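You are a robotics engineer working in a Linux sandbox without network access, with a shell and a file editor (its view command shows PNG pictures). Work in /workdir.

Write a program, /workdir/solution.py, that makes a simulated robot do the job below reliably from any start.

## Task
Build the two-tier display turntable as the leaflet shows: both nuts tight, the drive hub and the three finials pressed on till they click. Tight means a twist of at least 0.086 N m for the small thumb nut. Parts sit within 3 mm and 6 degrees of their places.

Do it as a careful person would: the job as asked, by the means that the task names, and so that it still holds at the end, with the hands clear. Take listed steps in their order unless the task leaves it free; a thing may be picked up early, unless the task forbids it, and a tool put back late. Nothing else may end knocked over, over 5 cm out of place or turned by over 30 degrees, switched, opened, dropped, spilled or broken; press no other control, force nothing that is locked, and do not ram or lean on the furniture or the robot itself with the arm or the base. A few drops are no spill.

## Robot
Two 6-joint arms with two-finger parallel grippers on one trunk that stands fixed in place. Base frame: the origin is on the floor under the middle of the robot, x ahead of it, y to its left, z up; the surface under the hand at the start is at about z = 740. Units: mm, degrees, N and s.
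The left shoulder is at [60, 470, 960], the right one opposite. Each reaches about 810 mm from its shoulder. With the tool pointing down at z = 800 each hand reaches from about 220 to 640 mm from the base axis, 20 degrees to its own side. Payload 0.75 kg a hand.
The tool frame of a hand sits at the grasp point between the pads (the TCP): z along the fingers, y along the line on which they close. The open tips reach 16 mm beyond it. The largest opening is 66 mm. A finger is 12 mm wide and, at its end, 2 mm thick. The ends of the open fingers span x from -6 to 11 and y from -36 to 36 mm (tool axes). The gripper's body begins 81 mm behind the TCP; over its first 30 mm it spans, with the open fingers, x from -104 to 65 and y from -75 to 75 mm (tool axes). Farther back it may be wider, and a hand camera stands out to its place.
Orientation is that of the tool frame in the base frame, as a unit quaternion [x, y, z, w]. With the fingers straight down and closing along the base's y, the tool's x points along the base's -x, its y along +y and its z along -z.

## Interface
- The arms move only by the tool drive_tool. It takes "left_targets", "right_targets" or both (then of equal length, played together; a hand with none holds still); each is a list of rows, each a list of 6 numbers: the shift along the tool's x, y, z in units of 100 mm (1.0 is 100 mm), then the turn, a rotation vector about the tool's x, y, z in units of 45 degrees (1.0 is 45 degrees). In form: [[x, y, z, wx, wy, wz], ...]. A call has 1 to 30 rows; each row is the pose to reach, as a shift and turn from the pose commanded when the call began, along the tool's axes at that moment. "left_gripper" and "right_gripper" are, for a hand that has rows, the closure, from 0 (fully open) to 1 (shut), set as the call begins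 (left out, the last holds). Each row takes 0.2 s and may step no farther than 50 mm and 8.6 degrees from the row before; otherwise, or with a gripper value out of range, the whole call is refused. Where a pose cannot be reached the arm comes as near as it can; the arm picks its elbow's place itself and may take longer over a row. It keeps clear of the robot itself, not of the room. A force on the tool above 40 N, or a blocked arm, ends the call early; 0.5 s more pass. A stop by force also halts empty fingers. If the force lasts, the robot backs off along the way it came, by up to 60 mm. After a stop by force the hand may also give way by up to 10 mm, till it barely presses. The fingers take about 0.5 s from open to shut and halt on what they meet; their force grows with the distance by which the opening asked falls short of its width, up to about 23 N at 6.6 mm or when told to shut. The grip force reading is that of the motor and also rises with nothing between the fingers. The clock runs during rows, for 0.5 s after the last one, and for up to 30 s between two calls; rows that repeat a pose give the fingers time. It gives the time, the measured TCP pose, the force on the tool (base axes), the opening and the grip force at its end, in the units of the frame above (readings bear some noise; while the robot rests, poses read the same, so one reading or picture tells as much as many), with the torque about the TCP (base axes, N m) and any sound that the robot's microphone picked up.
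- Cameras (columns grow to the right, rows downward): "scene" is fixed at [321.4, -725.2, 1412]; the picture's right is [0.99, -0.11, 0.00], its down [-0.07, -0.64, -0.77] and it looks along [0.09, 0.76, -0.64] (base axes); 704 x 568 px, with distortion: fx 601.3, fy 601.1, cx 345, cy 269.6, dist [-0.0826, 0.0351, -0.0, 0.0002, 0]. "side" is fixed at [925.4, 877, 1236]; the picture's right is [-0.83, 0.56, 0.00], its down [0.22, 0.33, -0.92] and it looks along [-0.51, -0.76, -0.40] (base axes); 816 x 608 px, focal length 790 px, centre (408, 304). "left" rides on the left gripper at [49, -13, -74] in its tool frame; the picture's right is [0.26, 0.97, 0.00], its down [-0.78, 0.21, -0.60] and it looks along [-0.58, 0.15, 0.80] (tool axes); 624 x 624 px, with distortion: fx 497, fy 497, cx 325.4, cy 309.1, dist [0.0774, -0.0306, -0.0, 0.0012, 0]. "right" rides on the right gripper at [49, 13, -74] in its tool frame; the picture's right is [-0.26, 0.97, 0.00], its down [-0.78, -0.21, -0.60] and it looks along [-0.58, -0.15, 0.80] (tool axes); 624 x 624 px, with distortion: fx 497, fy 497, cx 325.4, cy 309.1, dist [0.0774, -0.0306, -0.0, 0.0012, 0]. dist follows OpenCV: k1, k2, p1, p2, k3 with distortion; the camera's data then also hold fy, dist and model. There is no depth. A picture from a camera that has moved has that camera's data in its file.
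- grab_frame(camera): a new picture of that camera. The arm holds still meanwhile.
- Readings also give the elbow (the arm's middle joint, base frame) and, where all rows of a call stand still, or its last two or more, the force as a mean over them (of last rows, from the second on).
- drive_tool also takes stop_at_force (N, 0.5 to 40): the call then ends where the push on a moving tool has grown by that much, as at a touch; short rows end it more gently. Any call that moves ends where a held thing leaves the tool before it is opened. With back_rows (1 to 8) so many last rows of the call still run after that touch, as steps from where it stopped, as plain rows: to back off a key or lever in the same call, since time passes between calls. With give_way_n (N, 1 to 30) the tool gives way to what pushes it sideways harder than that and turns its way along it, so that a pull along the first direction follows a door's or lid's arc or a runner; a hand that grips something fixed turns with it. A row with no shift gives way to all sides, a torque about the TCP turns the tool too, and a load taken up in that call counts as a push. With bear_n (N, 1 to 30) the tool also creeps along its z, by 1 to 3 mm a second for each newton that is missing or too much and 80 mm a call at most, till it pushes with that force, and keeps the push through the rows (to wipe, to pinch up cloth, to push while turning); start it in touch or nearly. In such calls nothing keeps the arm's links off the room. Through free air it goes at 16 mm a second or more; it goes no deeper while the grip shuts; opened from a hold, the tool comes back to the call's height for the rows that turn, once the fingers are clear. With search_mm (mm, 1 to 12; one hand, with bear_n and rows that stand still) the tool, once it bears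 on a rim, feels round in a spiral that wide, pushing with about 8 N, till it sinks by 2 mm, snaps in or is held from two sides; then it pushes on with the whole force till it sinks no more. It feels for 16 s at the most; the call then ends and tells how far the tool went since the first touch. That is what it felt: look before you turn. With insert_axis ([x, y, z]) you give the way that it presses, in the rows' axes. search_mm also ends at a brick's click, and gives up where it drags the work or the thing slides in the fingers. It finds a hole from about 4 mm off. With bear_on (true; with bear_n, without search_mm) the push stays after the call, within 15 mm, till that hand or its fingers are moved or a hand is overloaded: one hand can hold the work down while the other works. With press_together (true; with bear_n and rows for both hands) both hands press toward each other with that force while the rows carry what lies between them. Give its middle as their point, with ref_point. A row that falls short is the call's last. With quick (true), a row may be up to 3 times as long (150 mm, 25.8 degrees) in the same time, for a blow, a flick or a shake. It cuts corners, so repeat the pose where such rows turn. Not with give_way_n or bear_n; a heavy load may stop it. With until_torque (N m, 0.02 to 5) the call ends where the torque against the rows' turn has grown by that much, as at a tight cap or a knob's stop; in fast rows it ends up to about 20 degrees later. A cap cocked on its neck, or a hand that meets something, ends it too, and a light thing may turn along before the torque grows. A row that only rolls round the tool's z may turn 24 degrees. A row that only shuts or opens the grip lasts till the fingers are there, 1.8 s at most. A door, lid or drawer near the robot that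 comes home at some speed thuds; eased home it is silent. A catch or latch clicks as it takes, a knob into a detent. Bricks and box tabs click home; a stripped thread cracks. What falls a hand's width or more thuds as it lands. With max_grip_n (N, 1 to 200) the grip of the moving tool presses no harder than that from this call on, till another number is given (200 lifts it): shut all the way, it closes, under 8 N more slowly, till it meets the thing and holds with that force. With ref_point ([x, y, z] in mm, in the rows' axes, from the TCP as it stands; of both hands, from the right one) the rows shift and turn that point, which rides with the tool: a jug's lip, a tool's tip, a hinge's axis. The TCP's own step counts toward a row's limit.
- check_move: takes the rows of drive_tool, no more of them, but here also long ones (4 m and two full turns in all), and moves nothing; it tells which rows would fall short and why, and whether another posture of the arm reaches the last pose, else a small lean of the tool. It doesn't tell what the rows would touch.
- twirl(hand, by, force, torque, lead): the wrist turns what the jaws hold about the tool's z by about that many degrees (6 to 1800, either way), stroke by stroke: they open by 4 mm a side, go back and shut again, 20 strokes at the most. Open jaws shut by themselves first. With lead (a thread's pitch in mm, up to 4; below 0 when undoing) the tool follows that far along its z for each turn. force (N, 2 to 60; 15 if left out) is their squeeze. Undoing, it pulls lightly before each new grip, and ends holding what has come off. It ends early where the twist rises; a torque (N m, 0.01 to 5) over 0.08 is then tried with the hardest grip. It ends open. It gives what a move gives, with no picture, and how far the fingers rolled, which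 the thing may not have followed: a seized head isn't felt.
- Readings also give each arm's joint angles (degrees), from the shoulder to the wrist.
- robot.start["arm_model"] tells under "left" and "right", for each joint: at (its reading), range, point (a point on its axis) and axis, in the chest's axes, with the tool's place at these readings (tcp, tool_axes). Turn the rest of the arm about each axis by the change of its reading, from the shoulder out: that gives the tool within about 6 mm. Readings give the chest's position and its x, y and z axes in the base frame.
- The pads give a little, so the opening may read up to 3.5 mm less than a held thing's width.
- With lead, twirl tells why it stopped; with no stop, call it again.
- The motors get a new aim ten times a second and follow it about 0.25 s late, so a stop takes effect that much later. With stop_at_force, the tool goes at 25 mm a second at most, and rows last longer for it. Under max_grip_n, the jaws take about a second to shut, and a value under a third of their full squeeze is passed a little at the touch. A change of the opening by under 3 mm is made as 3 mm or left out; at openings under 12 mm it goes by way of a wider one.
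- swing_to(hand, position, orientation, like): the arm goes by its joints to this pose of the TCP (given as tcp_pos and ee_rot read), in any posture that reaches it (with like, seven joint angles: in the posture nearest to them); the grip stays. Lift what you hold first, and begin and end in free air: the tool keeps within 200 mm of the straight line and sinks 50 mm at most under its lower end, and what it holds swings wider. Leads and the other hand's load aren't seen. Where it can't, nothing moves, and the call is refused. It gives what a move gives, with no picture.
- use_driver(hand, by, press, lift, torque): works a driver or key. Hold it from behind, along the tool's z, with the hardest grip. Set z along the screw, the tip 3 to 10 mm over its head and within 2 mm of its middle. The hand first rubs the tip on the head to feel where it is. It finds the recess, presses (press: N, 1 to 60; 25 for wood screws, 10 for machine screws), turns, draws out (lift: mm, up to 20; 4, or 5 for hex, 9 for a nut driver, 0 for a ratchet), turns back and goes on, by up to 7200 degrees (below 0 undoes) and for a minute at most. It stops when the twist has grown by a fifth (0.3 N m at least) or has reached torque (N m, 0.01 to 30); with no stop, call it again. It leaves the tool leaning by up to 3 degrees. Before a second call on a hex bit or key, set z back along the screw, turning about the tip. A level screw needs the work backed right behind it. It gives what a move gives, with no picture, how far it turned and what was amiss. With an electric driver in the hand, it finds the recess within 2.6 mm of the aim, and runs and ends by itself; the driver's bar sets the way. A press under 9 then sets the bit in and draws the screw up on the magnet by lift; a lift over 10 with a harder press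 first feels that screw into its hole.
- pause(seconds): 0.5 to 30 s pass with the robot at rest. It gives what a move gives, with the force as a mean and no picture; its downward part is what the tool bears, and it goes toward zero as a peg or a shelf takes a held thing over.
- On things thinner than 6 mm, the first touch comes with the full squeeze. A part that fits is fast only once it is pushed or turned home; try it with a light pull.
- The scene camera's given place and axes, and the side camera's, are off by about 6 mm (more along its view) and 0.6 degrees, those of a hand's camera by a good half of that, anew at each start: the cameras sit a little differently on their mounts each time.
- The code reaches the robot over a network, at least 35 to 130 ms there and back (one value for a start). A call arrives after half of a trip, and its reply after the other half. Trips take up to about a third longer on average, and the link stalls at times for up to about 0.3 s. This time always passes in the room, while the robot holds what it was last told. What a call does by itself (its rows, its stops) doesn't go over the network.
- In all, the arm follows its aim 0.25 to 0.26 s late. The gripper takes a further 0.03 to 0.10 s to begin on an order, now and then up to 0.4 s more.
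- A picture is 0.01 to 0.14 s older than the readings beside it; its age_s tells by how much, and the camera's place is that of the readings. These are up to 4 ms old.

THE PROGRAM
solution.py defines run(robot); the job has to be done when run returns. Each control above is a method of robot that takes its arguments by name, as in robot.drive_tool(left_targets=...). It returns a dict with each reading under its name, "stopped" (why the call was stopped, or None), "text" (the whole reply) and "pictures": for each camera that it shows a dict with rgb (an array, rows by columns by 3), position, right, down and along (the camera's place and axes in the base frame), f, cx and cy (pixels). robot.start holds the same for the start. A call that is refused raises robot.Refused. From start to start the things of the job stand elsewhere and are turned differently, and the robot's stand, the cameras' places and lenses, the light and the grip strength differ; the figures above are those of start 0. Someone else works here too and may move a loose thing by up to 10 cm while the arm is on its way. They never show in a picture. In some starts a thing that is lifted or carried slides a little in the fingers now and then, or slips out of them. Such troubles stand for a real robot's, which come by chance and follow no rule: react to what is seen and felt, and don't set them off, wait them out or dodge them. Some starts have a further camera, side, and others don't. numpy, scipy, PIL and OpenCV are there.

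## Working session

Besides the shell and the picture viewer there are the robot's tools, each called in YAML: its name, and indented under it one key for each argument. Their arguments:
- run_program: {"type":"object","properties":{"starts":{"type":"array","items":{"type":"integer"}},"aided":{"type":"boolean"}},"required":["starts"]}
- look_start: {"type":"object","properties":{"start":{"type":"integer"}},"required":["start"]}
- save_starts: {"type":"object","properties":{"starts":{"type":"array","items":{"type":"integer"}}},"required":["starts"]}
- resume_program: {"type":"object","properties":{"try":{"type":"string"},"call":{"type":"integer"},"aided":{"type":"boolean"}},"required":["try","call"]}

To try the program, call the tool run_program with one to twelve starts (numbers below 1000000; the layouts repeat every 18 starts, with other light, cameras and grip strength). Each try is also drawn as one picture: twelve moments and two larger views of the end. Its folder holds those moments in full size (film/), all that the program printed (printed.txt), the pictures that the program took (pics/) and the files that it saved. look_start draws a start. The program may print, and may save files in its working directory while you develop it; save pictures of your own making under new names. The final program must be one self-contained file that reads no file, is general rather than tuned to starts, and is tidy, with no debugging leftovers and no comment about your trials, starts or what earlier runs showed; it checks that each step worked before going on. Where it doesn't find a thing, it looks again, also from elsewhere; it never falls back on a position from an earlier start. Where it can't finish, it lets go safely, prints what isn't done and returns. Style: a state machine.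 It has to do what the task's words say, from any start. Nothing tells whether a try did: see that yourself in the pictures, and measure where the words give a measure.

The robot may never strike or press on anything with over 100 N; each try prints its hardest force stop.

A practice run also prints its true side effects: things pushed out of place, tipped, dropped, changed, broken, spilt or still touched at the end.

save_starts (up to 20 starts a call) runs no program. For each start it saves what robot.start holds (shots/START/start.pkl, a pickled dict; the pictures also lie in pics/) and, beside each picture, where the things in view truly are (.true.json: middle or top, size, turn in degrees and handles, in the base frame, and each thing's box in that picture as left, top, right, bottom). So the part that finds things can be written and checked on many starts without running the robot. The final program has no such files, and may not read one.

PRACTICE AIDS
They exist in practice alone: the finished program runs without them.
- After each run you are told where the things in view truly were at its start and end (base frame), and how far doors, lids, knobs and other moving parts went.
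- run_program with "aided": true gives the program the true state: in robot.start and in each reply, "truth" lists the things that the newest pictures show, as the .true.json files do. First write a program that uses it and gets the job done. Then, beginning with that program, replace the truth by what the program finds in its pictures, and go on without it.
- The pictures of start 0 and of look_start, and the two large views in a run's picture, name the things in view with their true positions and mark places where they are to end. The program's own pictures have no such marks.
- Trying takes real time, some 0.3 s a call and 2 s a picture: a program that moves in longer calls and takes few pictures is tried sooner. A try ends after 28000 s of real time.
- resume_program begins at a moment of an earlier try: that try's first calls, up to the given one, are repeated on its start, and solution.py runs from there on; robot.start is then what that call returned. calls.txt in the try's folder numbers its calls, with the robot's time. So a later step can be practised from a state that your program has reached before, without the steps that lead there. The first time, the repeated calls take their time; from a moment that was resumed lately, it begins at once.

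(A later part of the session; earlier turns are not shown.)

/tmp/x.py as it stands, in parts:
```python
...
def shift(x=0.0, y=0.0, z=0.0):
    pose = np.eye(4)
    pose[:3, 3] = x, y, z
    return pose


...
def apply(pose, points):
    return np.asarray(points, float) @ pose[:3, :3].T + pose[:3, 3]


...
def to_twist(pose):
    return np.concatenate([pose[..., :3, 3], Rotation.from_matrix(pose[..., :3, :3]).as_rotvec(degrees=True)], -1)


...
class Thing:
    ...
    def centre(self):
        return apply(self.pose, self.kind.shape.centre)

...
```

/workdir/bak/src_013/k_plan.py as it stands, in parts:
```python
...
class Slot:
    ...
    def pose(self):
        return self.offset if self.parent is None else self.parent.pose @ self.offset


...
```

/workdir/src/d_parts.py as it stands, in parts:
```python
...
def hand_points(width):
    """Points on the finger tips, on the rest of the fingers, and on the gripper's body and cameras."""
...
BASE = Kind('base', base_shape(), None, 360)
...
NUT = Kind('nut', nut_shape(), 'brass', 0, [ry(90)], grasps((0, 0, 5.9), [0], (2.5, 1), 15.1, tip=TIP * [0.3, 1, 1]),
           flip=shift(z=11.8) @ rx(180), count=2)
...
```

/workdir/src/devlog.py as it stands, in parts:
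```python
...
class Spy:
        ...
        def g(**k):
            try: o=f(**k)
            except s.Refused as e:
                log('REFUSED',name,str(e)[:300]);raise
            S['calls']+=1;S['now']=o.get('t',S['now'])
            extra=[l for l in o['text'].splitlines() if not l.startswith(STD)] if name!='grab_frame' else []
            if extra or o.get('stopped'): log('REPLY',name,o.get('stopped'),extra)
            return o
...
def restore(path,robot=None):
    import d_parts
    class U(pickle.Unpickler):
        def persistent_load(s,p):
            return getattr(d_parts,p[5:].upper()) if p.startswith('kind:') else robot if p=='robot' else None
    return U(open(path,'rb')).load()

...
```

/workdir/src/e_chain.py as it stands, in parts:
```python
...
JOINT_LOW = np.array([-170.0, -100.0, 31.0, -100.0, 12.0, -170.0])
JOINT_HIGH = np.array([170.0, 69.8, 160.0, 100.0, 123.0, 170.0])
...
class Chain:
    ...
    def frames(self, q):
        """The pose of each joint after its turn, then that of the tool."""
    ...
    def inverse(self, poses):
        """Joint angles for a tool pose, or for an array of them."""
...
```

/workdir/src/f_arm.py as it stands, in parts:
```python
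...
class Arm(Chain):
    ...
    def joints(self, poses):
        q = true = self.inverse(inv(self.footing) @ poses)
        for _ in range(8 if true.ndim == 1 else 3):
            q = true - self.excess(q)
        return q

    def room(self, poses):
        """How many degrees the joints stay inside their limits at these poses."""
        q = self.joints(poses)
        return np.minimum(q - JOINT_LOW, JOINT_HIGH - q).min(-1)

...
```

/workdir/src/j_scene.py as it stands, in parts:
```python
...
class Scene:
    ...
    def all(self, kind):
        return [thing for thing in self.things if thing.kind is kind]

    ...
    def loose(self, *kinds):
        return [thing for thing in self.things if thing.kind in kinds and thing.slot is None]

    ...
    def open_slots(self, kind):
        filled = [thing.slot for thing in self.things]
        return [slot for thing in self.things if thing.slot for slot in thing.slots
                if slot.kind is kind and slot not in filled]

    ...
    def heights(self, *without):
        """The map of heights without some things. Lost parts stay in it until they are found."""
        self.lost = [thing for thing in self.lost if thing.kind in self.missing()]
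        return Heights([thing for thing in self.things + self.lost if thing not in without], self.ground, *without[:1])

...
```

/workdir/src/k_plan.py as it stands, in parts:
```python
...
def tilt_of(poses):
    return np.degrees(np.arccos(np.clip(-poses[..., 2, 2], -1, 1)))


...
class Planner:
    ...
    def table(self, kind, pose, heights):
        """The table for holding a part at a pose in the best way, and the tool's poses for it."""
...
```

View /workdir/runs/051_start82/film.png

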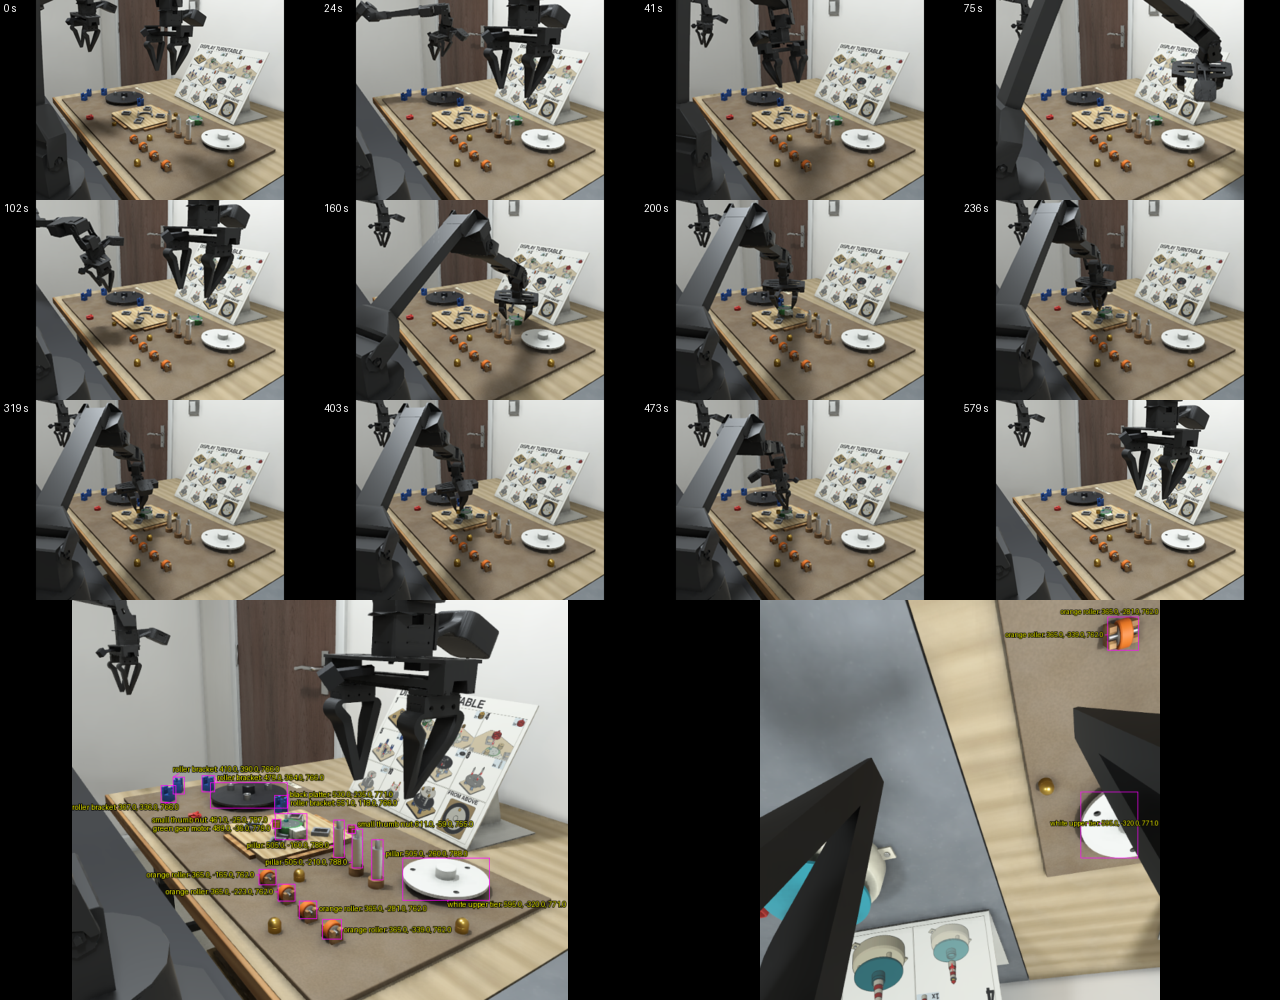

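```bash
cd /workdir && export OMP_NUM_THREADS=1 && cat > dev/y82.py <<'E'
from t import *
import k_plan
for run,n in (('051_start82',288),('051_start82',91),('047_start64',None)):
    fs=sorted(glob.glob(f'runs/{run}/ck/*.pkl'))
    job=devlog.restore(f'runs/{run}/ck/{n:04d}.pkl' if n else fs[1])
    sc=job.scene;pl=job.planner
    nut=max(sc.loose(NUT),key=lambda t:t.centre[0])
    base=sc.all(BASE)[0]
    print(run,n,'nut',nut.centre,'base',base.pose[:3,3],to_twist(base.pose)[3:],'floor',sc.floor, 'local',apply(inv(base.pose),nut.centre))
    h=sc.heights(nut)
    pick,tools=pl.table(NUT,nut.pose,h)
    print(' pick',pick.min(1))
    for s in sc.open_slots(NUT): print(' place',s.pose[:3,3],pl.table(NUT,s.pose,h)[0].min(1))
    holds=np.array([g.pose for g in NUT.grasps])
    T=(nut.pose@NUT.symmetries[:,None]@holds).reshape(-1,4,4)
    for arm in job.arms:
        tilt=tilt_of(T);ok=tilt<70
        TT=T[ok];q=arm.joints(TT)
        r1=np.minimum(q-JOINT_LOW,JOINT_HIGH-q).min(1);r2=arm.room(shift(z=30)@TT)
        good=(r1>0)&(r2>0)
        print(' ',arm.side,arm.shoulder,'reach',good.sum(),'min tilt',tilt_of(TT[good]).min() if good.any() else None, 'without lift', tilt_of(TT[r1>0]).min() if (r1>0).any() else None)
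        if good.any():
            G=TT[good]
            fa=h.gap(arm.frames(arm.inverse(G))[2],k_plan.FOREARM_POINTS,12)
            tips,fingers,body=hand_points(15);t2,f2,b2=hand_points(21)
            rows=np.c_[tilt_of(G),q[good][:,2],q[good][:,5],fa,h.gap(G,tips,1),h.gap(G,fingers,3)-1,h.gap(G,body,6)-3,h.gap(G,t2,1),h.gap(G,f2,3)-1]
            o=np.argsort(-rows[:,4:].min(1))
            print(rows[o[:12]])
E
python dev/y82.py; cat src/e_chain.py
```

```text
051_start82 288 nut [613.9  -60.6  757.99] base [492.61 -12.15 763.54] [-0.02 -0.05 -0.12] floor 751.8672571069534 local [121.39 -48.2   -5.67]
 pick [inf inf]
 place [521.41 -26.25 783.07] [2.93 2.05]
  left [ 60. 470. 960.] reach 1068 min tilt 0.09058962227275953 without lift 0.09058962227275953
[[   4.95   36.11 -129.08  156.09    5.32   12.11   75.21    5.31   12.11]
 [   4.97   36.15 -144.54  156.14    5.31   12.1    71.01    5.31   12.1 ]
 [   4.99   36.2  -160.16  156.16    5.31   12.2    71.01    5.31   12.26]
 [   5.04   36.44   32.15  163.67    5.31   13.91   83.84    5.31   13.91]
 [   9.95   35.9  -126.56  154.26    5.14   11.06   65.06    5.13   11.06]
 [   9.97   35.99 -142.43  154.33    5.13   11.06   64.48    5.13   11.05]
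 [  10.06   36.64   45.01  161.71    5.13   14.23   70.02    5.13   14.23]
 [   9.99   36.1  -158.72  154.37    5.13   11.16   64.45    5.13   11.22]
 [  10.03   36.56   30.95  161.65    5.13   22.54   71.65    5.13   22.54]
 [  10.01   36.47   16.95  161.62    5.13   14.6    71.59    5.13   14.77]
 [  14.95   35.69 -123.73  151.1     4.97    9.88   54.21    4.96    9.88]
 [  14.95   35.69 -123.73  151.1     4.97    9.88   54.21    4.96    9.88]]
  right [  60. -470.  960.] reach 154 min tilt 24.91638165733287 without lift 24.91638165733287
[[  29.95   37.72 -139.65  132.35   -0.18    5.64   29.23   -0.18    5.63]
 [  29.95   37.72 -139.65  132.35   -0.18    5.64   29.23   -0.18    5.63]
 [  24.93   31.97 -164.24   90.75   -0.7     5.81   48.28   -0.7     5.81]
 [  34.95   46.93 -132.11  129.11   -1.05    4.02   16.42   -1.05    4.02]
 [  29.95   37.14 -139.77  130.94    1.55    4.34   29.34   -1.48    4.33]
 [  29.95   37.14 -139.77  130.94    1.55    4.34   29.34   -1.48    4.33]
 [  39.95   53.62 -122.04  128.46   -1.95    2.33    3.36   -1.96    2.33]
 [  24.93   32.66 -164.19  101.54    0.66    7.17   49.64   -2.26    6.9 ]
 [  34.95   46.44 -132.26  127.8    -2.28    2.79   15.19   -2.28    2.79]
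 [  29.93   45.27 -160.99   93.84   -0.17    5.65   32.25   -2.83    5.37]
 [  29.93   45.27 -160.99   93.84   -0.17    5.65   32.25   -2.83    5.37]
 [  39.95   53.15 -122.24  127.22   -3.1     1.18    2.21   -3.11    1.18]]
051_start82 91 nut [613.9  -60.6  757.99] base [493.56 -11.31 763.37] [-0.03  0.08 -0.12] floor 751.8672571069534 local [120.45 -49.04  -5.23]
 pick [inf inf]
 place [464.71 -25.29 782.91] [0.9  0.33]
 place [522.41 -25.41 782.83] [1.99 1.15]
  left [ 60. 470. 960.] reach 1068 min tilt 0.09058962227275953 without lift 0.09058962227275953
[[   4.95   36.11 -129.08  156.2     5.32   12.11   81.64    5.31   12.11]
 [   4.97   36.15 -144.54  156.24    5.31   12.1    72.28    5.31   12.1 ]
 [   4.99   36.2  -160.16  156.27    5.31   12.2    71.25    5.31   12.26]
 [   5.04   36.44   32.15  163.82    5.31   13.91   84.18    5.31   13.91]
 [   9.95   35.9  -126.56  154.34    5.14   11.06   77.49    5.13   11.06]
 [   9.97   35.99 -142.43  154.42    5.13   11.06   70.31    5.13   11.05]
 [  10.06   36.64   45.01  161.87    5.13   14.23   70.02    5.13   14.23]
 [   9.99   36.1  -158.72  154.47    5.13   11.16   70.31    5.13   11.22]
 [  10.03   36.56   30.95  161.81    5.13   22.54   71.65    5.13   22.54]
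 [  10.01   36.47   16.95  161.77    5.13   14.6    71.59    5.13   14.77]
 [  14.95   35.69 -123.73  151.17    4.97    9.88   72.26    4.96    9.88]
 [  14.95   35.69 -123.73  151.17    4.97    9.88   72.26    4.96    9.88]]
  right [  60. -470.  960.] reach 154 min tilt 24.91638165733287 without lift 24.91638165733287
[[  29.95   37.72 -139.65  143.86   -0.18    5.64   29.33   -0.18    5.63]
 [  29.95   37.72 -139.65  143.86   -0.18    5.64   29.33   -0.18    5.63]
 [  24.93   31.97 -164.24   90.75   -0.7     5.81   48.41   -0.7     5.81]
 [  34.95   46.93 -132.11  129.17   -1.05    4.02   16.52   -1.05    4.02]
 [  29.95   37.14 -139.77  142.45    1.55    4.34   35.96   -1.48    4.33]
 [  29.95   37.14 -139.77  142.45    1.55    4.34   35.96   -1.48    4.33]
 [  39.95   53.62 -122.04  128.51   -1.95    2.33    3.46   -1.96    2.33]
 [  24.93   32.66 -164.19  101.54    0.66    7.17   49.77   -2.26    7.17]
 [  34.95   46.44 -132.26  127.86   -2.28    2.79   15.29   -2.28    2.79]
 [  29.93   45.27 -160.99   93.84   -0.17    5.65   31.79   -2.83    5.65]
 [  29.93   45.27 -160.99   93.84   -0.17    5.65   31.79   -2.83    5.65]
 [  39.95   53.15 -122.24  127.27   -3.1     1.18    2.31   -3.11    1.18]]
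047_start64 None nut [615.16 -58.5  756.11] base [494.47  -9.55 761.98] [0.01 0.13 0.1 ] floor 750.4779797822772 local [120.62 -49.17  -5.57]
 pick [  inf 14.22]
 place [465.69 -23.65 781.54] [0.91 0.33]
 place [523.39 -23.55 781.41] [2.   1.14]
  left [ 60. 470. 960.] reach 973 min tilt 0.05803574434696412 without lift 0.05803574434696412
[[   4.95   35.2    24.02  163.74    5.11   13.29   73.89    5.11   13.43]
 [   5.05   35.04 -169.03  156.12    5.11   11.63   70.69    5.11   11.69]
 [   4.96   35.25   38.52  163.77    5.11   12.98   73.99    5.1    12.98]
 [   5.05   34.98 -153.36  156.09    5.11   11.75   70.69    5.1    11.81]
 [   5.04   34.94 -137.82  156.05    5.1    11.62   76.18    5.1    11.61]
 [   5.03   34.9  -122.45  156.01    5.1    11.62   74.05    5.1    11.61]
 [   9.95   35.3    23.11  161.77    4.93   14.26   69.87    4.93   22.36]
 [   9.96   35.38   37.15  161.81    4.93   22.35   71.53    4.93   22.35]
 [  10.05   34.87 -151.63  154.23    4.93   10.64   69.75    4.92   10.75]
 [  10.04   34.78 -135.55  154.18    4.92   10.57   77.02    4.92   10.56]
 [  14.95   35.39   22.41  158.72    4.76   21.18   45.25    4.76   21.18]
 [  14.95   35.39   22.41  158.72    4.76   21.18   45.25    4.76   21.18]]
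  right [  60. -470.  960.] reach 156 min tilt 24.995751271176854 without lift 24.995751271176854
[[  35.04   39.6  -123.25  125.84    1.15    3.52   15.82    1.15    3.51]
 [  35.04   39.04 -123.42  124.5    -0.08    2.29   14.59   -0.08    2.29]
 [  40.04   46.73 -114.16  117.28   -0.11    1.82    2.75   -0.11    1.82]
 [  30.03   42.08 -148.36  144.17   -0.67    5.13   36.6    -0.68    5.13]
 [  30.03   42.08 -148.36  144.17   -0.67    5.13   36.6    -0.68    5.13]
 [  40.04   46.23 -114.36  116.04   -1.26    0.67    1.61   -1.26    0.67]
 [  35.03   50.87 -141.34  137.39   -1.54    3.52   23.78   -1.55    3.51]
 [  30.03   41.55 -148.45  142.77   -1.97    3.83   35.3    -1.97    3.83]
 [  30.03   41.55 -148.45  142.77   -1.97    3.83   35.3    -1.97    3.83]
 [  40.03   57.46 -130.96  128.87   -2.45    1.82   10.71   -2.45    1.82]
 [  35.03   50.39 -141.47  136.08   -2.77    2.29   22.55   -2.78    2.29]
 [  45.03   62.64 -115.45  118.88   -3.38    0.06   -2.5    -3.38    0.06]]
from d_parts import *  # dev

# ---------------------------------------------------------------------------
# Kinematics of the two arms
# ---------------------------------------------------------------------------

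UPPER_ARM, FOREARM, WRIST_TO_TCP, UPPER_ARM_KINK = 305.94, 300.0, 199.7, 11.31
JOINT_LOW = np.array([-170.0, -100.0, 31.0, -100.0, 12.0, -170.0])
JOINT_HIGH = np.array([170.0, 69.8, 160.0, 100.0, 123.0, 170.0])
JOINT_STOPS = np.array([175.0, 70.0, 178.0, 175.0, 126.0, 175.0]) - 0.1
FLANGE = ry(-90) @ TOOL_DOWN @ shift(z=WRIST_TO_TCP)


class Chain:
    """The six joints of one arm, from the shoulder to the wrist."""

    def __init__(self, side):
        self.sign = -1 if side == 'left' else 1
        self.shoulder = np.array([60.0, -470.0 * self.sign, 960.0])

    def frames(self, q):
        """The pose of each joint after its turn, then that of the tool."""
        q = np.transpose(q)
        waist = shift(*self.shoulder) @ rz(self.sign * q[0])
        upper = waist @ ry(q[1] + UPPER_ARM_KINK)
        fore = upper @ shift(z=UPPER_ARM) @ ry(q[2] - UPPER_ARM_KINK - 90)
        roll = fore @ shift(FOREARM) @ rx(self.sign * q[3])
        pitch = roll @ ry(q[4])
        twist = pitch @ rx(self.sign * q[5])
        return waist, upper, fore, roll, pitch, twist, twist @ FLANGE

    def forward(self, q):
        return self.frames(q)[-1]

    def inverse(self, poses):
        """Joint angles for a tool pose, or for an array of them."""
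        wrist = poses[..., :3, 3] - WRIST_TO_TCP * poses[..., :3, 2] - self.shoulder
        bearing = np.arctan2(wrist[..., 1], wrist[..., 0])
        slope = np.arctan2(np.hypot(wrist[..., 0], wrist[..., 1]), wrist[..., 2])
        d = np.clip(np.linalg.norm(wrist, axis=-1), 50, UPPER_ARM + FOREARM - 0.1)
        upper = slope - np.arccos((UPPER_ARM**2 + d**2 - FOREARM**2) / (2 * UPPER_ARM * d))
        fore = slope + np.arccos((FOREARM**2 + d**2 - UPPER_ARM**2) / (2 * FOREARM * d))
        c, s = np.cos(bearing), np.sin(bearing)
        x = np.stack([c * np.sin(fore), s * np.sin(fore), np.cos(fore)], -1)
        y = np.stack([-s, c, 0 * c], -1)
        hand = np.stack([x, y, np.cross(x, y)], -2) @ poses[..., :3, :3] @ FLANGE[:3, :3].T
        q = np.stack([self.sign * bearing, upper, fore - upper,
                      self.sign * np.arctan2(hand[..., 1, 0], -hand[..., 2, 0]),
                      np.arccos(np.clip(hand[..., 0, 0], -1, 1)),
                      self.sign * np.arctan2(hand[..., 0, 1], hand[..., 0, 2])], -1)
        return np.degrees(q) + [0, -UPPER_ARM_KINK, UPPER_ARM_KINK, 0, 0, 0]

    def axes(self, frames):
        columns = ((2, self.sign), (1, 1), (1, 1), (0, self.sign), (1, 1), (0, self.sign))
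        return np.array([f[:3, i] * sign for f, (i, sign) in zip(frames, columns)])

    def jacobian(self, q):
        """The tool's shift (mm) and turn (degrees) in base axes for each degree of each joint."""
        frames = self.frames(q)
        axes = self.axes(frames)
        levers = frames[-1][:3, 3] - np.array([f[:3, 3] for f in frames[:6]])
        return np.c_[np.radians(np.cross(axes, levers)), axes].T

    def load(self, q, payload=0.0):
        """The torque (N m) that gravity puts on each joint."""
        frames = self.frames(q)
        axes, origins = self.axes(frames), np.array([f[:3, 3] for f in frames[:6]])
        torque = np.zeros(6)
        for mass, link, centre in ((0.8, 1, (0, 0, 214)), (0.75, 2, (180, 0, 0)), (0.8, 6, (0, 0, -115)),
                                   (payload, 6, (0, 0, 15))):
            moments = np.cross(apply(frames[link], centre) - origins, -UP * mass * 0.00981)
            torque += (moments * axes).sum(1) * (np.arange(6) <= link)
        return torque
```

```bash
cd /workdir && ls -t dev | head -70 | tr '\n' ' '; echo; grep -l "advance(" dev/*.py; echo; for r in runs/04[4-7]_* runs/051_* runs/04[0-3]_*; do [ -f $r/log.txt ] && grep -h " plan " $r/log.txt | awk -v r=$r '{for(i=1;i<=NF;i++) if($i=="costs" && ($(i+1)>8 || $(i+2)>8)) print r, $0}'; done | cut -c1-190
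```

```text
y82.py x3.py nutstat.py x2.py x1.py __pycache__ surv v mem.py nutrun.py sum.sh pr.py head.py h3.py held.pkl build.py s3.py p1.py ortho.py p3.py pall.sh hb.py p2.py survey.py lg.sh ev.sh full.py q1.py ed.py s2.py h2.py h1.py k2.py k1.py tr.py n4.py n3.py n2.py n1.py v5.py sol_dev.py t.py s1.py v4.py v3.py c2.py v2.py v1.py an13.py an12.py an11.py s10.pkl an10.py an9.py an8.py parts.py cal1.py cal1.pkl an7.py an6.py an5.py an4.py base1.pkl base.py d.py fing2.py fing.py an3.py an2.py kin.py 
dev/mem.py
dev/p1.py
dev/x1.py

runs/046_start54 [86 197s 280r] plan motor [620. -92. 764.] right to [416. -59. 747.] False costs 6.2 25.6 tilt 30
runs/046_start54 [113 232s 318r] plan motor [421. -69. 765.] left to [429. 251. 747.] False costs 1.6 11.6 tilt 20
runs/046_start55 [708 1017s 1430r] plan roller [ 366. -185.  763.] right to [366. -69. 764.] False costs 0.1 11.4 tilt 0
runs/046_start56 [68 144s 229r] plan finial [564.  77. 762.] left to [310.  25. 752.] False costs 2.0 11.5 tilt 20
runs/046_start56 [94 178s 269r] plan motor [547. -27. 770.] right to [375. -64. 752.] False costs 2.0 14.4 tilt 25
runs/046_start56 [929 1241s 1759r] plan tier [ 553. -161.  775.] right to [322. -37. 770.] False costs 0.1 9.2 tilt 5
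runs/046_start57 [90 220s 313r] plan motor [646. 147. 767.] left to [335. 226. 750.] False costs 7.8 13.2 tilt 35
runs/046_start57 [424 790s 1104r] plan hub [ 382. -242.  755.] right to [315.   0. 750.] False costs 0.3 10.0 tilt 5
runs/046_start57 [992 1392s 1869r] plan tier [ 596. -167.  772.] right to [365. -41. 769.] False costs 0.6 10.2 tilt 15
runs/046_start57 [1161 1589s 2152r] plan finial [ 499. -159.  759.] right to [315.   0. 750.] False costs 0.1 11.2 tilt 5
runs/046_start58 [401 710s 1105r] plan hub [ 333. -183.  756.] right to [265.   0. 749.] False costs 0.4 10.0 tilt 5
runs/046_start58 [924 1236s 1832r] plan tier [546. -69. 771.] right to [316.  -0. 766.] False costs 0.9 9.6 tilt 15
runs/046_start59 [63 115s 221r] plan finial [569.  64. 759.] left to [315.   0. 750.] False costs 2.9 12.9 tilt 25
runs/046_start59 [88 174s 274r] plan motor [661. 215. 768.] left to [326.  73. 750.] False costs 7.3 12.9 tilt 35
runs/046_start59 [386 587s 917r] plan nut [ 358. -178.  755.] right to [345.   5. 750.] False costs 0.0 9.1 tilt 0
runs/046_start59 [565 867s 1340r] plan pillar [506. -62. 789.] left to [381. 370. 758.] False costs 7.3 26.0 tilt 50
runs/046_start59 [601 909s 1391r] plan hub [549. -23. 756.] right to [315.  80. 750.] False costs 8.2 13.6 tilt 30
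runs/046_start59 [1134 1444s 2084r] plan tier [ 595. -122.  772.] right to [366.   5. 769.] False costs 1.2 10.1 tilt 20
runs/046_start59 [1290 1617s 2374r] plan finial [ 518. -217.  759.] right to [315.   0. 750.] False costs 0.1 10.4 tilt 5
runs/046_start60 [72 164s 255r] plan motor [595. -31. 769.] right to [304.  82. 751.] False costs 8.1 13.1 tilt 30
runs/046_start60 [284 483s 704r] plan nut [ 470. -112.  757.] right to [315. -10. 751.] False costs 0.0 9.0 tilt 0
runs/046_start60 [456 760s 1128r] plan hub [ 427. -116.  758.] right to [315. -15. 751.] False costs 0.4 10.1 tilt 5
runs/046_start60 [978 1308s 1850r] plan tier [ 600. -165.  773.] right to [369. -39. 770.] False costs 0.6 10.4 tilt 15
runs/046_start61 [62 111s 227r] plan finial [572.  68. 762.] left to [315.  45. 752.] False costs 2.5 11.6 tilt 20
runs/046_start61 [1030 1281s 1855r] plan tier [ 596. -120.  776.] right to [366.   5. 772.] False costs 1.2 10.1 tilt 20
runs/046_start61 [1184 1446s 2115r] plan finial [ 438. -198.  763.] right to [315.   0. 752.] False costs 0.1 9.9 tilt 5
runs/047_start54 [86 191s 221r] plan motor [620. -94. 765.] right to [410. -69. 748.] False costs 6.2 20.6 tilt 30
runs/047_start54 [448 671s 702r] plan nut [ 578. -367.  745.] right to [457.  71. 779.] True costs 8.9 7.9 tilt 41
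runs/047_start54 [838 1141s 1204r] plan roller [ 357. -245.  760.] right to [533.  34. 790.] True costs 1.7 10.6 tilt 15
runs/047_start62 [878 1077s 1189r] plan tier [597.  -7. 774.] left to [492. 302. 875.] True costs 8.1 5.8 tilt 45
runs/047_start62 [986 1198s 1371r] plan finial [670. 125. 761.] left to [444. 277. 881.] True costs 8.3 4.8 tilt 40
runs/047_start63 [63 114s 188r] plan motor [569. -34. 768.] right to [324.  81. 751.] False costs 9.0 11.7 tilt 25
runs/047_start63 [271 477s 526r] plan nut [ 478. -220.  757.] right to [330.  -5. 751.] False costs 0.0 9.6 tilt 0
runs/047_start63 [953 1282s 1394r] plan tier [ 592. -169.  773.] right to [362. -43. 770.] False costs 0.6 10.2 tilt 15
runs/047_start63 [1051 1400s 1542r] plan finial [ 605. -264.  760.] right to [310.   0. 751.] False costs 0.8 9.2 tilt 5
runs/047_start63 [1136 1492s 1694r] plan finial [ 559. -267.  760.] right to [310.   0. 751.] False costs 0.1 11.3 tilt 5
runs/047_start64 [83 193s 246r] plan motor [ 623. -157.  768.] right to [325.   6. 750.] False costs 1.7 14.1 tilt 25
runs/047_start64 [309 542s 616r] plan nut [615. -58. 756.] right to [522. -25. 781.] True costs 14.2 4.5 tilt 35
runs/047_start65 [102 236s 266r] plan motor [ 444. -178.  767.] right to [425. -29. 749.] False costs 0.6 11.9 tilt 5
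runs/047_start65 [965 1300s 1365r] plan tier [ 595. -121.  771.] right to [365.   5. 767.] False costs 1.6 10.1 tilt 20
runs/047_start65 [1103 1452s 1584r] plan finial [ 571. -217.  759.] right to [315.   0. 749.] False costs 0.7 9.2 tilt 5
runs/047_start66 [70 158s 222r] plan motor [ 541. -248.  764.] right to [324.  69. 750.] False costs 0.6 9.9 tilt 14
runs/047_start66 [927 1250s 1328r] plan tier [ 604. -113.  771.] right to [373.  10. 768.] False costs 1.5 10.1 tilt 20
runs/047_start66 [1031 1369s 1469r] plan finial [ 499. -158.  759.] right to [320.   0. 750.] False costs 0.1 9.2 tilt 5
runs/047_start66 [1117 1465s 1600r] plan finial [ 369. -205.  759.] right to [320.   0. 750.] False costs 0.1 10.0 tilt 5
runs/047_start67 [70 145s 176r] plan finial [707. 152. 760.] left to [360. 105. 751.] False costs 10.3 15.5 tilt 40
runs/047_start67 [97 185s 210r] plan pillar [554.  92. 790.] left to [446. 381. 759.] False costs 6.1 27.3 tilt 45
runs/047_start67 [127 224s 246r] plan motor [611.  83. 769.] left to [475.  96. 751.] False costs 3.0 11.0 tilt 25
runs/047_start67 [328 535s 542r] plan nut [ 558. -184.  758.] right to [360.   0. 751.] False costs 0.4 9.0 tilt 2
runs/047_start67 [508 818s 865r] plan hub [ 514. -159.  757.] right to [360.   0. 751.] False costs 0.5 10.2 tilt 5
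runs/047_start67 [1068 1388s 1432r] plan tier [644. -67. 773.] right to [413.  58. 769.] False costs 5.5 13.0 tilt 35
runs/047_start68 [81 161s 212r] plan motor [653. 128. 772.] left to [434.  64. 754.] False costs 9.9 13.1 tilt 30
runs/047_start68 [891 1195s 1279r] plan tier [597. -19. 776.] left to [493. 290. 877.] True costs 8.1 5.7 tilt 45
runs/051_start69 [90 215s 326r] plan finial [675. 111. 759.] left to [355. 105. 751.] False costs 9.3 15.3 tilt 40
runs/051_start69 [312 573s 814r] plan nut [ 379. -175.  756.] right to [315.   0. 751.] False costs 0.0 9.0 tilt 0
runs/051_start69 [983 1383s 2134r] plan tier [ 598. -118.  771.] right to [368.   8. 769.] False costs 1.2 10.1 tilt 20
runs/051_start69 [1117 1530s 2437r] plan finial [ 437. -214.  760.] right to [315.   0. 751.] False costs 0.1 9.2 tilt 5
runs/051_start69 [1178 1603s 2575r] plan finial [ 305. -198.  761.] right to [315.   0. 751.] False costs 0.1 10.4 tilt 5
runs/051_start70 [71 164s 267r] plan finial [618. 100. 758.] left to [320.   0. 749.] False costs 3.6 12.7 tilt 25
runs/051_start70 [98 203s 321r] plan motor [ 530. -264.  761.] right to [419.  18. 749.] False costs 0.5 10.4 tilt 12
runs/051_start70 [447 772s 1173r] plan pillar [511.  35. 788.] left to [381. 390. 757.] False costs 7.5 26.0 tilt 50
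runs/051_start70 [1075 1428s 2176r] plan tier [ 601. -124.  771.] right to [370.  -0. 770.] False costs 1.3 10.1 tilt 20
runs/051_start70 [1138 1506s 2282r] plan finial [609.  -7. 758.] left to [543. 159. 877.] True costs 12.8 5.3 tilt 40
runs/051_start71 [77 167s 262r] plan motor [ 438. -127.  767.] right to [414.  43. 749.] False costs 0.6 10.5 tilt 15
runs/051_start71 [282 483s 733r] plan nut [ 620. -108.  756.] right to [315.   0. 749.] False costs 3.1 11.6 tilt 30
runs/051_start71 [968 1267s 2047r] plan tier [597. -17. 771.] left to [491. 293. 872.] True costs 9.6 7.0 tilt 50
runs/051_start71 [1049 1357s 2221r] plan finial [662.  83. 758.] left to [493. 345. 878.] True costs 12.3 5.0 tilt 40
runs/051_start71 [1084 1398s 2336r] plan finial [693. 122. 759.] left to [536. 266. 878.] True costs 13.2 8.2 tilt 45
runs/051_start72 [95 226s 350r] plan motor [624. -88. 771.] right to [421. -59. 753.] False costs 6.1 20.0 tilt 30
runs/051_start72 [730 1131s 1848r] plan roller [ 362. -241.  765.] right to [535.  39. 795.] True costs 1.7 10.8 tilt 15
runs/051_start72 [774 1177s 1904r] plan roller [ 363. -183.  765.] right to [535.  39. 795.] True costs 1.5 10.8 tilt 15
runs/051_start74 [69 152s 255r] plan finial [562.  77. 759.] left to [305.  25. 749.] False costs 2.1 11.5 tilt 20
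runs/051_start74 [79 169s 278r] plan finial [626.  36. 759.] left to [265.   0. 749.] False costs 9.8 16.7 tilt 40
runs/051_start74 [110 208s 337r] plan motor [544. -27. 768.] right to [369. -68. 749.] False costs 2.0 14.6 tilt 25
runs/051_start74 [1004 1367s 2178r] plan tier [ 551. -161.  772.] right to [320. -36. 767.] False costs 0.1 9.2 tilt 5
runs/051_start75 [77 181s 280r] plan motor [643. 144. 767.] left to [326. 221. 750.] False costs 8.1 13.2 tilt 35
runs/051_start75 [462 775s 1185r] plan hub [ 378. -245.  758.] right to [310.   0. 750.] False costs 0.4 10.0 tilt 5
runs/051_start75 [679 997s 1522r] plan bracket [408. 597. 749.] left to [310.   0. 750.] False costs 5.6 18.5 tilt 45
runs/051_start75 [1076 1408s 2162r] plan tier [ 593. -171.  772.] right to [362. -44. 769.] False costs 0.6 10.2 tilt 15
runs/051_start75 [1234 1588s 2501r] plan finial [ 496. -162.  759.] right to [310.   0. 750.] False costs 0.1 11.2 tilt 5
runs/051_start82 [63 116s 221r] plan motor [ 621. -159.  769.] right to [325.  36. 752.] False costs 1.7 13.6 tilt 25
runs/041_start0 [84 212s 271r] plan motor [621. -91. 771.] right to [415. -69. 754.] False costs 6.2 22.2 tilt 30
runs/041_start13 [70 150s 213r] plan finial [710. 154. 759.] left to [365. 110. 750.] False costs 10.1 15.5 tilt 40
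runs/041_start13 [96 197s 258r] plan pillar [556.  94. 789.] left to [446. 386. 758.] False costs 6.1 27.1 tilt 45
runs/041_start13 [126 241s 295r] plan motor [613.  85. 768.] left to [475.  86. 750.] False costs 2.8 11.1 tilt 25
runs/041_start13 [393 606s 658r] plan nut [ 559. -182.  757.] right to [365.   0. 750.] False costs 0.2 9.1 tilt 0
runs/041_start13 [400 621s 671r] plan nut [ 548. -102.  758.] right to [365.  45. 750.] False costs 0.4 10.2 tilt 10
runs/041_start34 [71 173s 266r] plan finial [614.  97. 755.] left to [315.   0. 747.] False costs 3.5 12.8 tilt 25
runs/041_start34 [97 221s 309r] plan motor [ 525. -267.  760.] right to [415.   4. 747.] False costs 0.4 10.4 tilt 10
runs/041_start7 [70 169s 242r] plan finial [572.  73. 763.] left to [315.  45. 753.] False costs 2.4 11.6 tilt 20
runs/042_start31 [70 176s 1030r] plan finial [711. 150. 759.] left to [400. 145. 751.] False costs 10.3 15.4 tilt 40
runs/042_start31 [96 234s 1089r] plan pillar [557.  90. 790.] left to [446. 381. 759.] False costs 6.1 27.0 tilt 45
runs/042_start31 [126 284s 1145r] plan motor [615.  81. 769.] left to [480.  96. 751.] False costs 3.0 11.0 tilt 25
runs/042_start31 [131 299s 1160r] plan motor [673.  73. 768.] left to [469.  87. 751.] False costs 8.4 16.5 tilt 45
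runs/042_start31 [324 638s 1552r] plan nut [ 560. -187.  757.] right to [365.   0. 751.] False costs 0.2 9.1 tilt 0
runs/042_start31 [493 951s 1976r] plan hub [ 517. -161.  757.] right to [365.   0. 751.] False costs 0.5 10.3 tilt 5
runs/042_start31 [1063 1755s 3130r] plan tier [647. -70. 772.] right to [417.  57. 769.] False costs 5.6 13.0 tilt 35
runs/042_start32 [80 227s 1083r] plan motor [650. 132. 769.] left to [432.  71. 751.] False costs 9.6 13.1 tilt 30
runs/042_start32 [950 1560s 2980r] plan tier [594. -16. 773.] left to [489. 293. 875.] True costs 8.2 5.7 tilt 45
runs/042_start36 [85 252s 1130r] plan motor [621. -94. 771.] right to [298. -91. 753.] False costs 6.1 16.5 tilt 30
runs/042_start36 [731 1294s 2494r] plan roller [ 359. -187.  765.] right to [359. -70. 767.] False costs 0.1 11.3 tilt 0
runs/042_start39 [88 267s 1153r] plan motor [645. 146. 768.] left to [335. 221. 750.] False costs 8.1 13.2 tilt 35
runs/042_start39 [412 896s 1933r] plan hub [ 383. -244.  757.] right to [315.   0. 750.] False costs 0.4 10.0 tilt 5
runs/042_start39 [419 923s 1965r] plan hub [ 475. -262.  756.] right to [315.   0. 750.] False costs 0.4 10.0 tilt 5
runs/042_start39 [989 1689s 3123r] plan tier [ 597. -169.  772.] right to [366. -44. 769.] False costs 0.6 10.2 tilt 15
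runs/042_start39 [1156 1946s 3567r] plan finial [ 500. -161.  759.] right to [315.   0. 750.] False costs 0.1 11.2 tilt 5
runs/042_start40 [377 810s 1895r] plan hub [ 334. -184.  756.] right to [265.   0. 749.] False costs 0.4 10.0 tilt 5
runs/042_start40 [896 1525s 2915r] plan tier [547. -69. 771.] right to [316.  -1. 767.] False costs 0.9 9.6 tilt 15
runs/042_start41 [90 266s 1169r] plan finial [569.  67. 761.] left to [315.   0. 751.] False costs 2.9 12.9 tilt 25
runs/042_start41 [116 315s 1218r] plan motor [659. 218. 769.] left to [326.  77. 751.] False costs 7.1 13.1 tilt 35
runs/042_start41 [317 652s 1591r] plan nut [ 358. -175.  758.] right to [340.  15. 751.] False costs 0.0 9.1 tilt 0
runs/042_start41 [486 963s 2040r] plan pillar [506. -59. 790.] left to [381. 375. 759.] False costs 7.6 26.1 tilt 50
runs/042_start41 [519 1013s 2105r] plan hub [549. -20. 757.] right to [315.  75. 751.] False costs 8.2 13.6 tilt 30
runs/042_start41 [1022 1690s 3160r] plan tier [ 595. -119.  773.] right to [366.   7. 769.] False costs 1.2 10.1 tilt 20
runs/042_start41 [1197 1942s 3689r] plan finial [ 519. -214.  760.] right to [315.   0. 751.] False costs 0.1 10.4 tilt 5
runs/043_start38 [68 153s 291r] plan finial [558.  75. 761.] left to [305.  25. 751.] False costs 2.0 11.5 tilt 20
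runs/043_start38 [94 190s 339r] plan motor [541. -29. 770.] right to [370. -64. 751.] False costs 2.0 14.4 tilt 25
runs/043_start38 [1018 1381s 1857r] plan tier [ 547. -163.  774.] right to [316. -39. 769.] False costs 0.1 9.2 tilt 5
runs/043_start47 [89 220s 398r] plan motor [ 455. -162.  768.] right to [424. -23. 750.] False costs 0.1 12.7 tilt 0
runs/043_start47 [948 1275s 1823r] plan tier [ 605. -105.  772.] right to [375.  20. 768.] False costs 1.7 10.1 tilt 20
runs/043_start47 [1083 1434s 2092r] plan finial [ 581. -202.  759.] right to [320.   0. 750.] False costs 0.7 10.3 tilt 5
runs/043_start48 [69 159s 350r] plan motor [ 538. -247.  765.] right to [319.  69. 752.] False costs 0.6 9.9 tilt 14
runs/043_start48 [883 1228s 1771r] plan tier [ 601. -113.  773.] right to [369.  11. 769.] False costs 1.5 10.1 tilt 20
runs/043_start48 [983 1352s 1959r] plan finial [ 365. -204.  760.] right to [315.   0. 752.] False costs 0.1 9.2 tilt 5
runs/043_start48 [1043 1422s 2063r] plan finial [ 496. -158.  761.] right to [315.   0. 752.] False costs 0.1 9.9 tilt 5
runs/043_start49 [70 149s 294r] plan finial [706. 148. 758.] left to [360. 105. 749.] False costs 9.4 17.2 tilt 40
runs/043_start49 [98 194s 345r] plan pillar [552.  89. 788.] left to [441. 381. 757.] False costs 6.1 27.0 tilt 45
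runs/043_start49 [131 241s 394r] plan motor [609.  79. 767.] left to [475.  91. 749.] False costs 3.0 11.1 tilt 25
runs/043_start49 [349 556s 803r] plan nut [ 554. -187.  754.] right to [360.   0. 749.] False costs 0.2 9.1 tilt 1
runs/043_start49 [516 831s 1237r] plan hub [ 511. -162.  755.] right to [360.   0. 749.] False costs 0.5 10.3 tilt 5
runs/043_start49 [1048 1376s 1905r] plan tier [641. -71. 771.] right to [411.  56. 767.] False costs 5.6 13.0 tilt 35
runs/043_start50 [106 246s 414r] plan motor [653. 129. 771.] left to [434.  64. 754.] False costs 9.4 13.1 tilt 30
runs/043_start50 [927 1295s 1802r] plan tier [597. -20. 776.] left to [493. 290. 877.] True costs 8.1 5.7 tilt 45
runs/043_start51 [85 209s 358r] plan finial [677. 113. 757.] left to [355. 105. 749.] False costs 10.3 15.3 tilt 40
runs/043_start51 [115 262s 419r] plan motor [653. 290. 766.] left to [305.  16. 749.] False costs 2.6 10.6 tilt 20
runs/043_start51 [147 309s 464r] plan motor [662. 349. 766.] left to [494. 180. 761.] True costs 10.7 2.5 tilt 15
runs/043_start51 [311 582s 817r] plan nut [ 381. -173.  755.] right to [315.   0. 749.] False costs 0.0 9.0 tilt 0
runs/043_start51 [978 1355s 1900r] plan tier [ 600. -116.  770.] right to [369.  10. 768.] False costs 1.2 10.1 tilt 20
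runs/043_start51 [1084 1486s 2112r] plan finial [ 439. -212.  759.] right to [315.   0. 749.] False costs 0.1 9.2 tilt 5
runs/043_start51 [1151 1566s 2210r] plan finial [ 307. -196.  759.] right to [315.   0. 749.] False costs 0.1 10.4 tilt 5
runs/043_start52 [90 220s 385r] plan finial [615. 101. 757.] left to [315.   0. 748.] False costs 3.5 12.7 tilt 25
runs/043_start52 [117 262s 432r] plan motor [ 526. -263.  761.] right to [419.  18. 748.] False costs 0.5 10.5 tilt 12
runs/043_start52 [466 850s 1372r] plan pillar [508.  36. 787.] right to [ 454. -174.  756.] False costs 7.2 27.4 tilt 50
runs/043_start52 [999 1436s 2090r] plan tier [ 598. -124.  770.] right to [366.   1. 769.] False costs 1.3 10.1 tilt 20
runs/043_start52 [1061 1527s 2186r] plan finial [606.  -6. 757.] left to [538. 159. 876.] True costs 11.6 6.2 tilt 40
```

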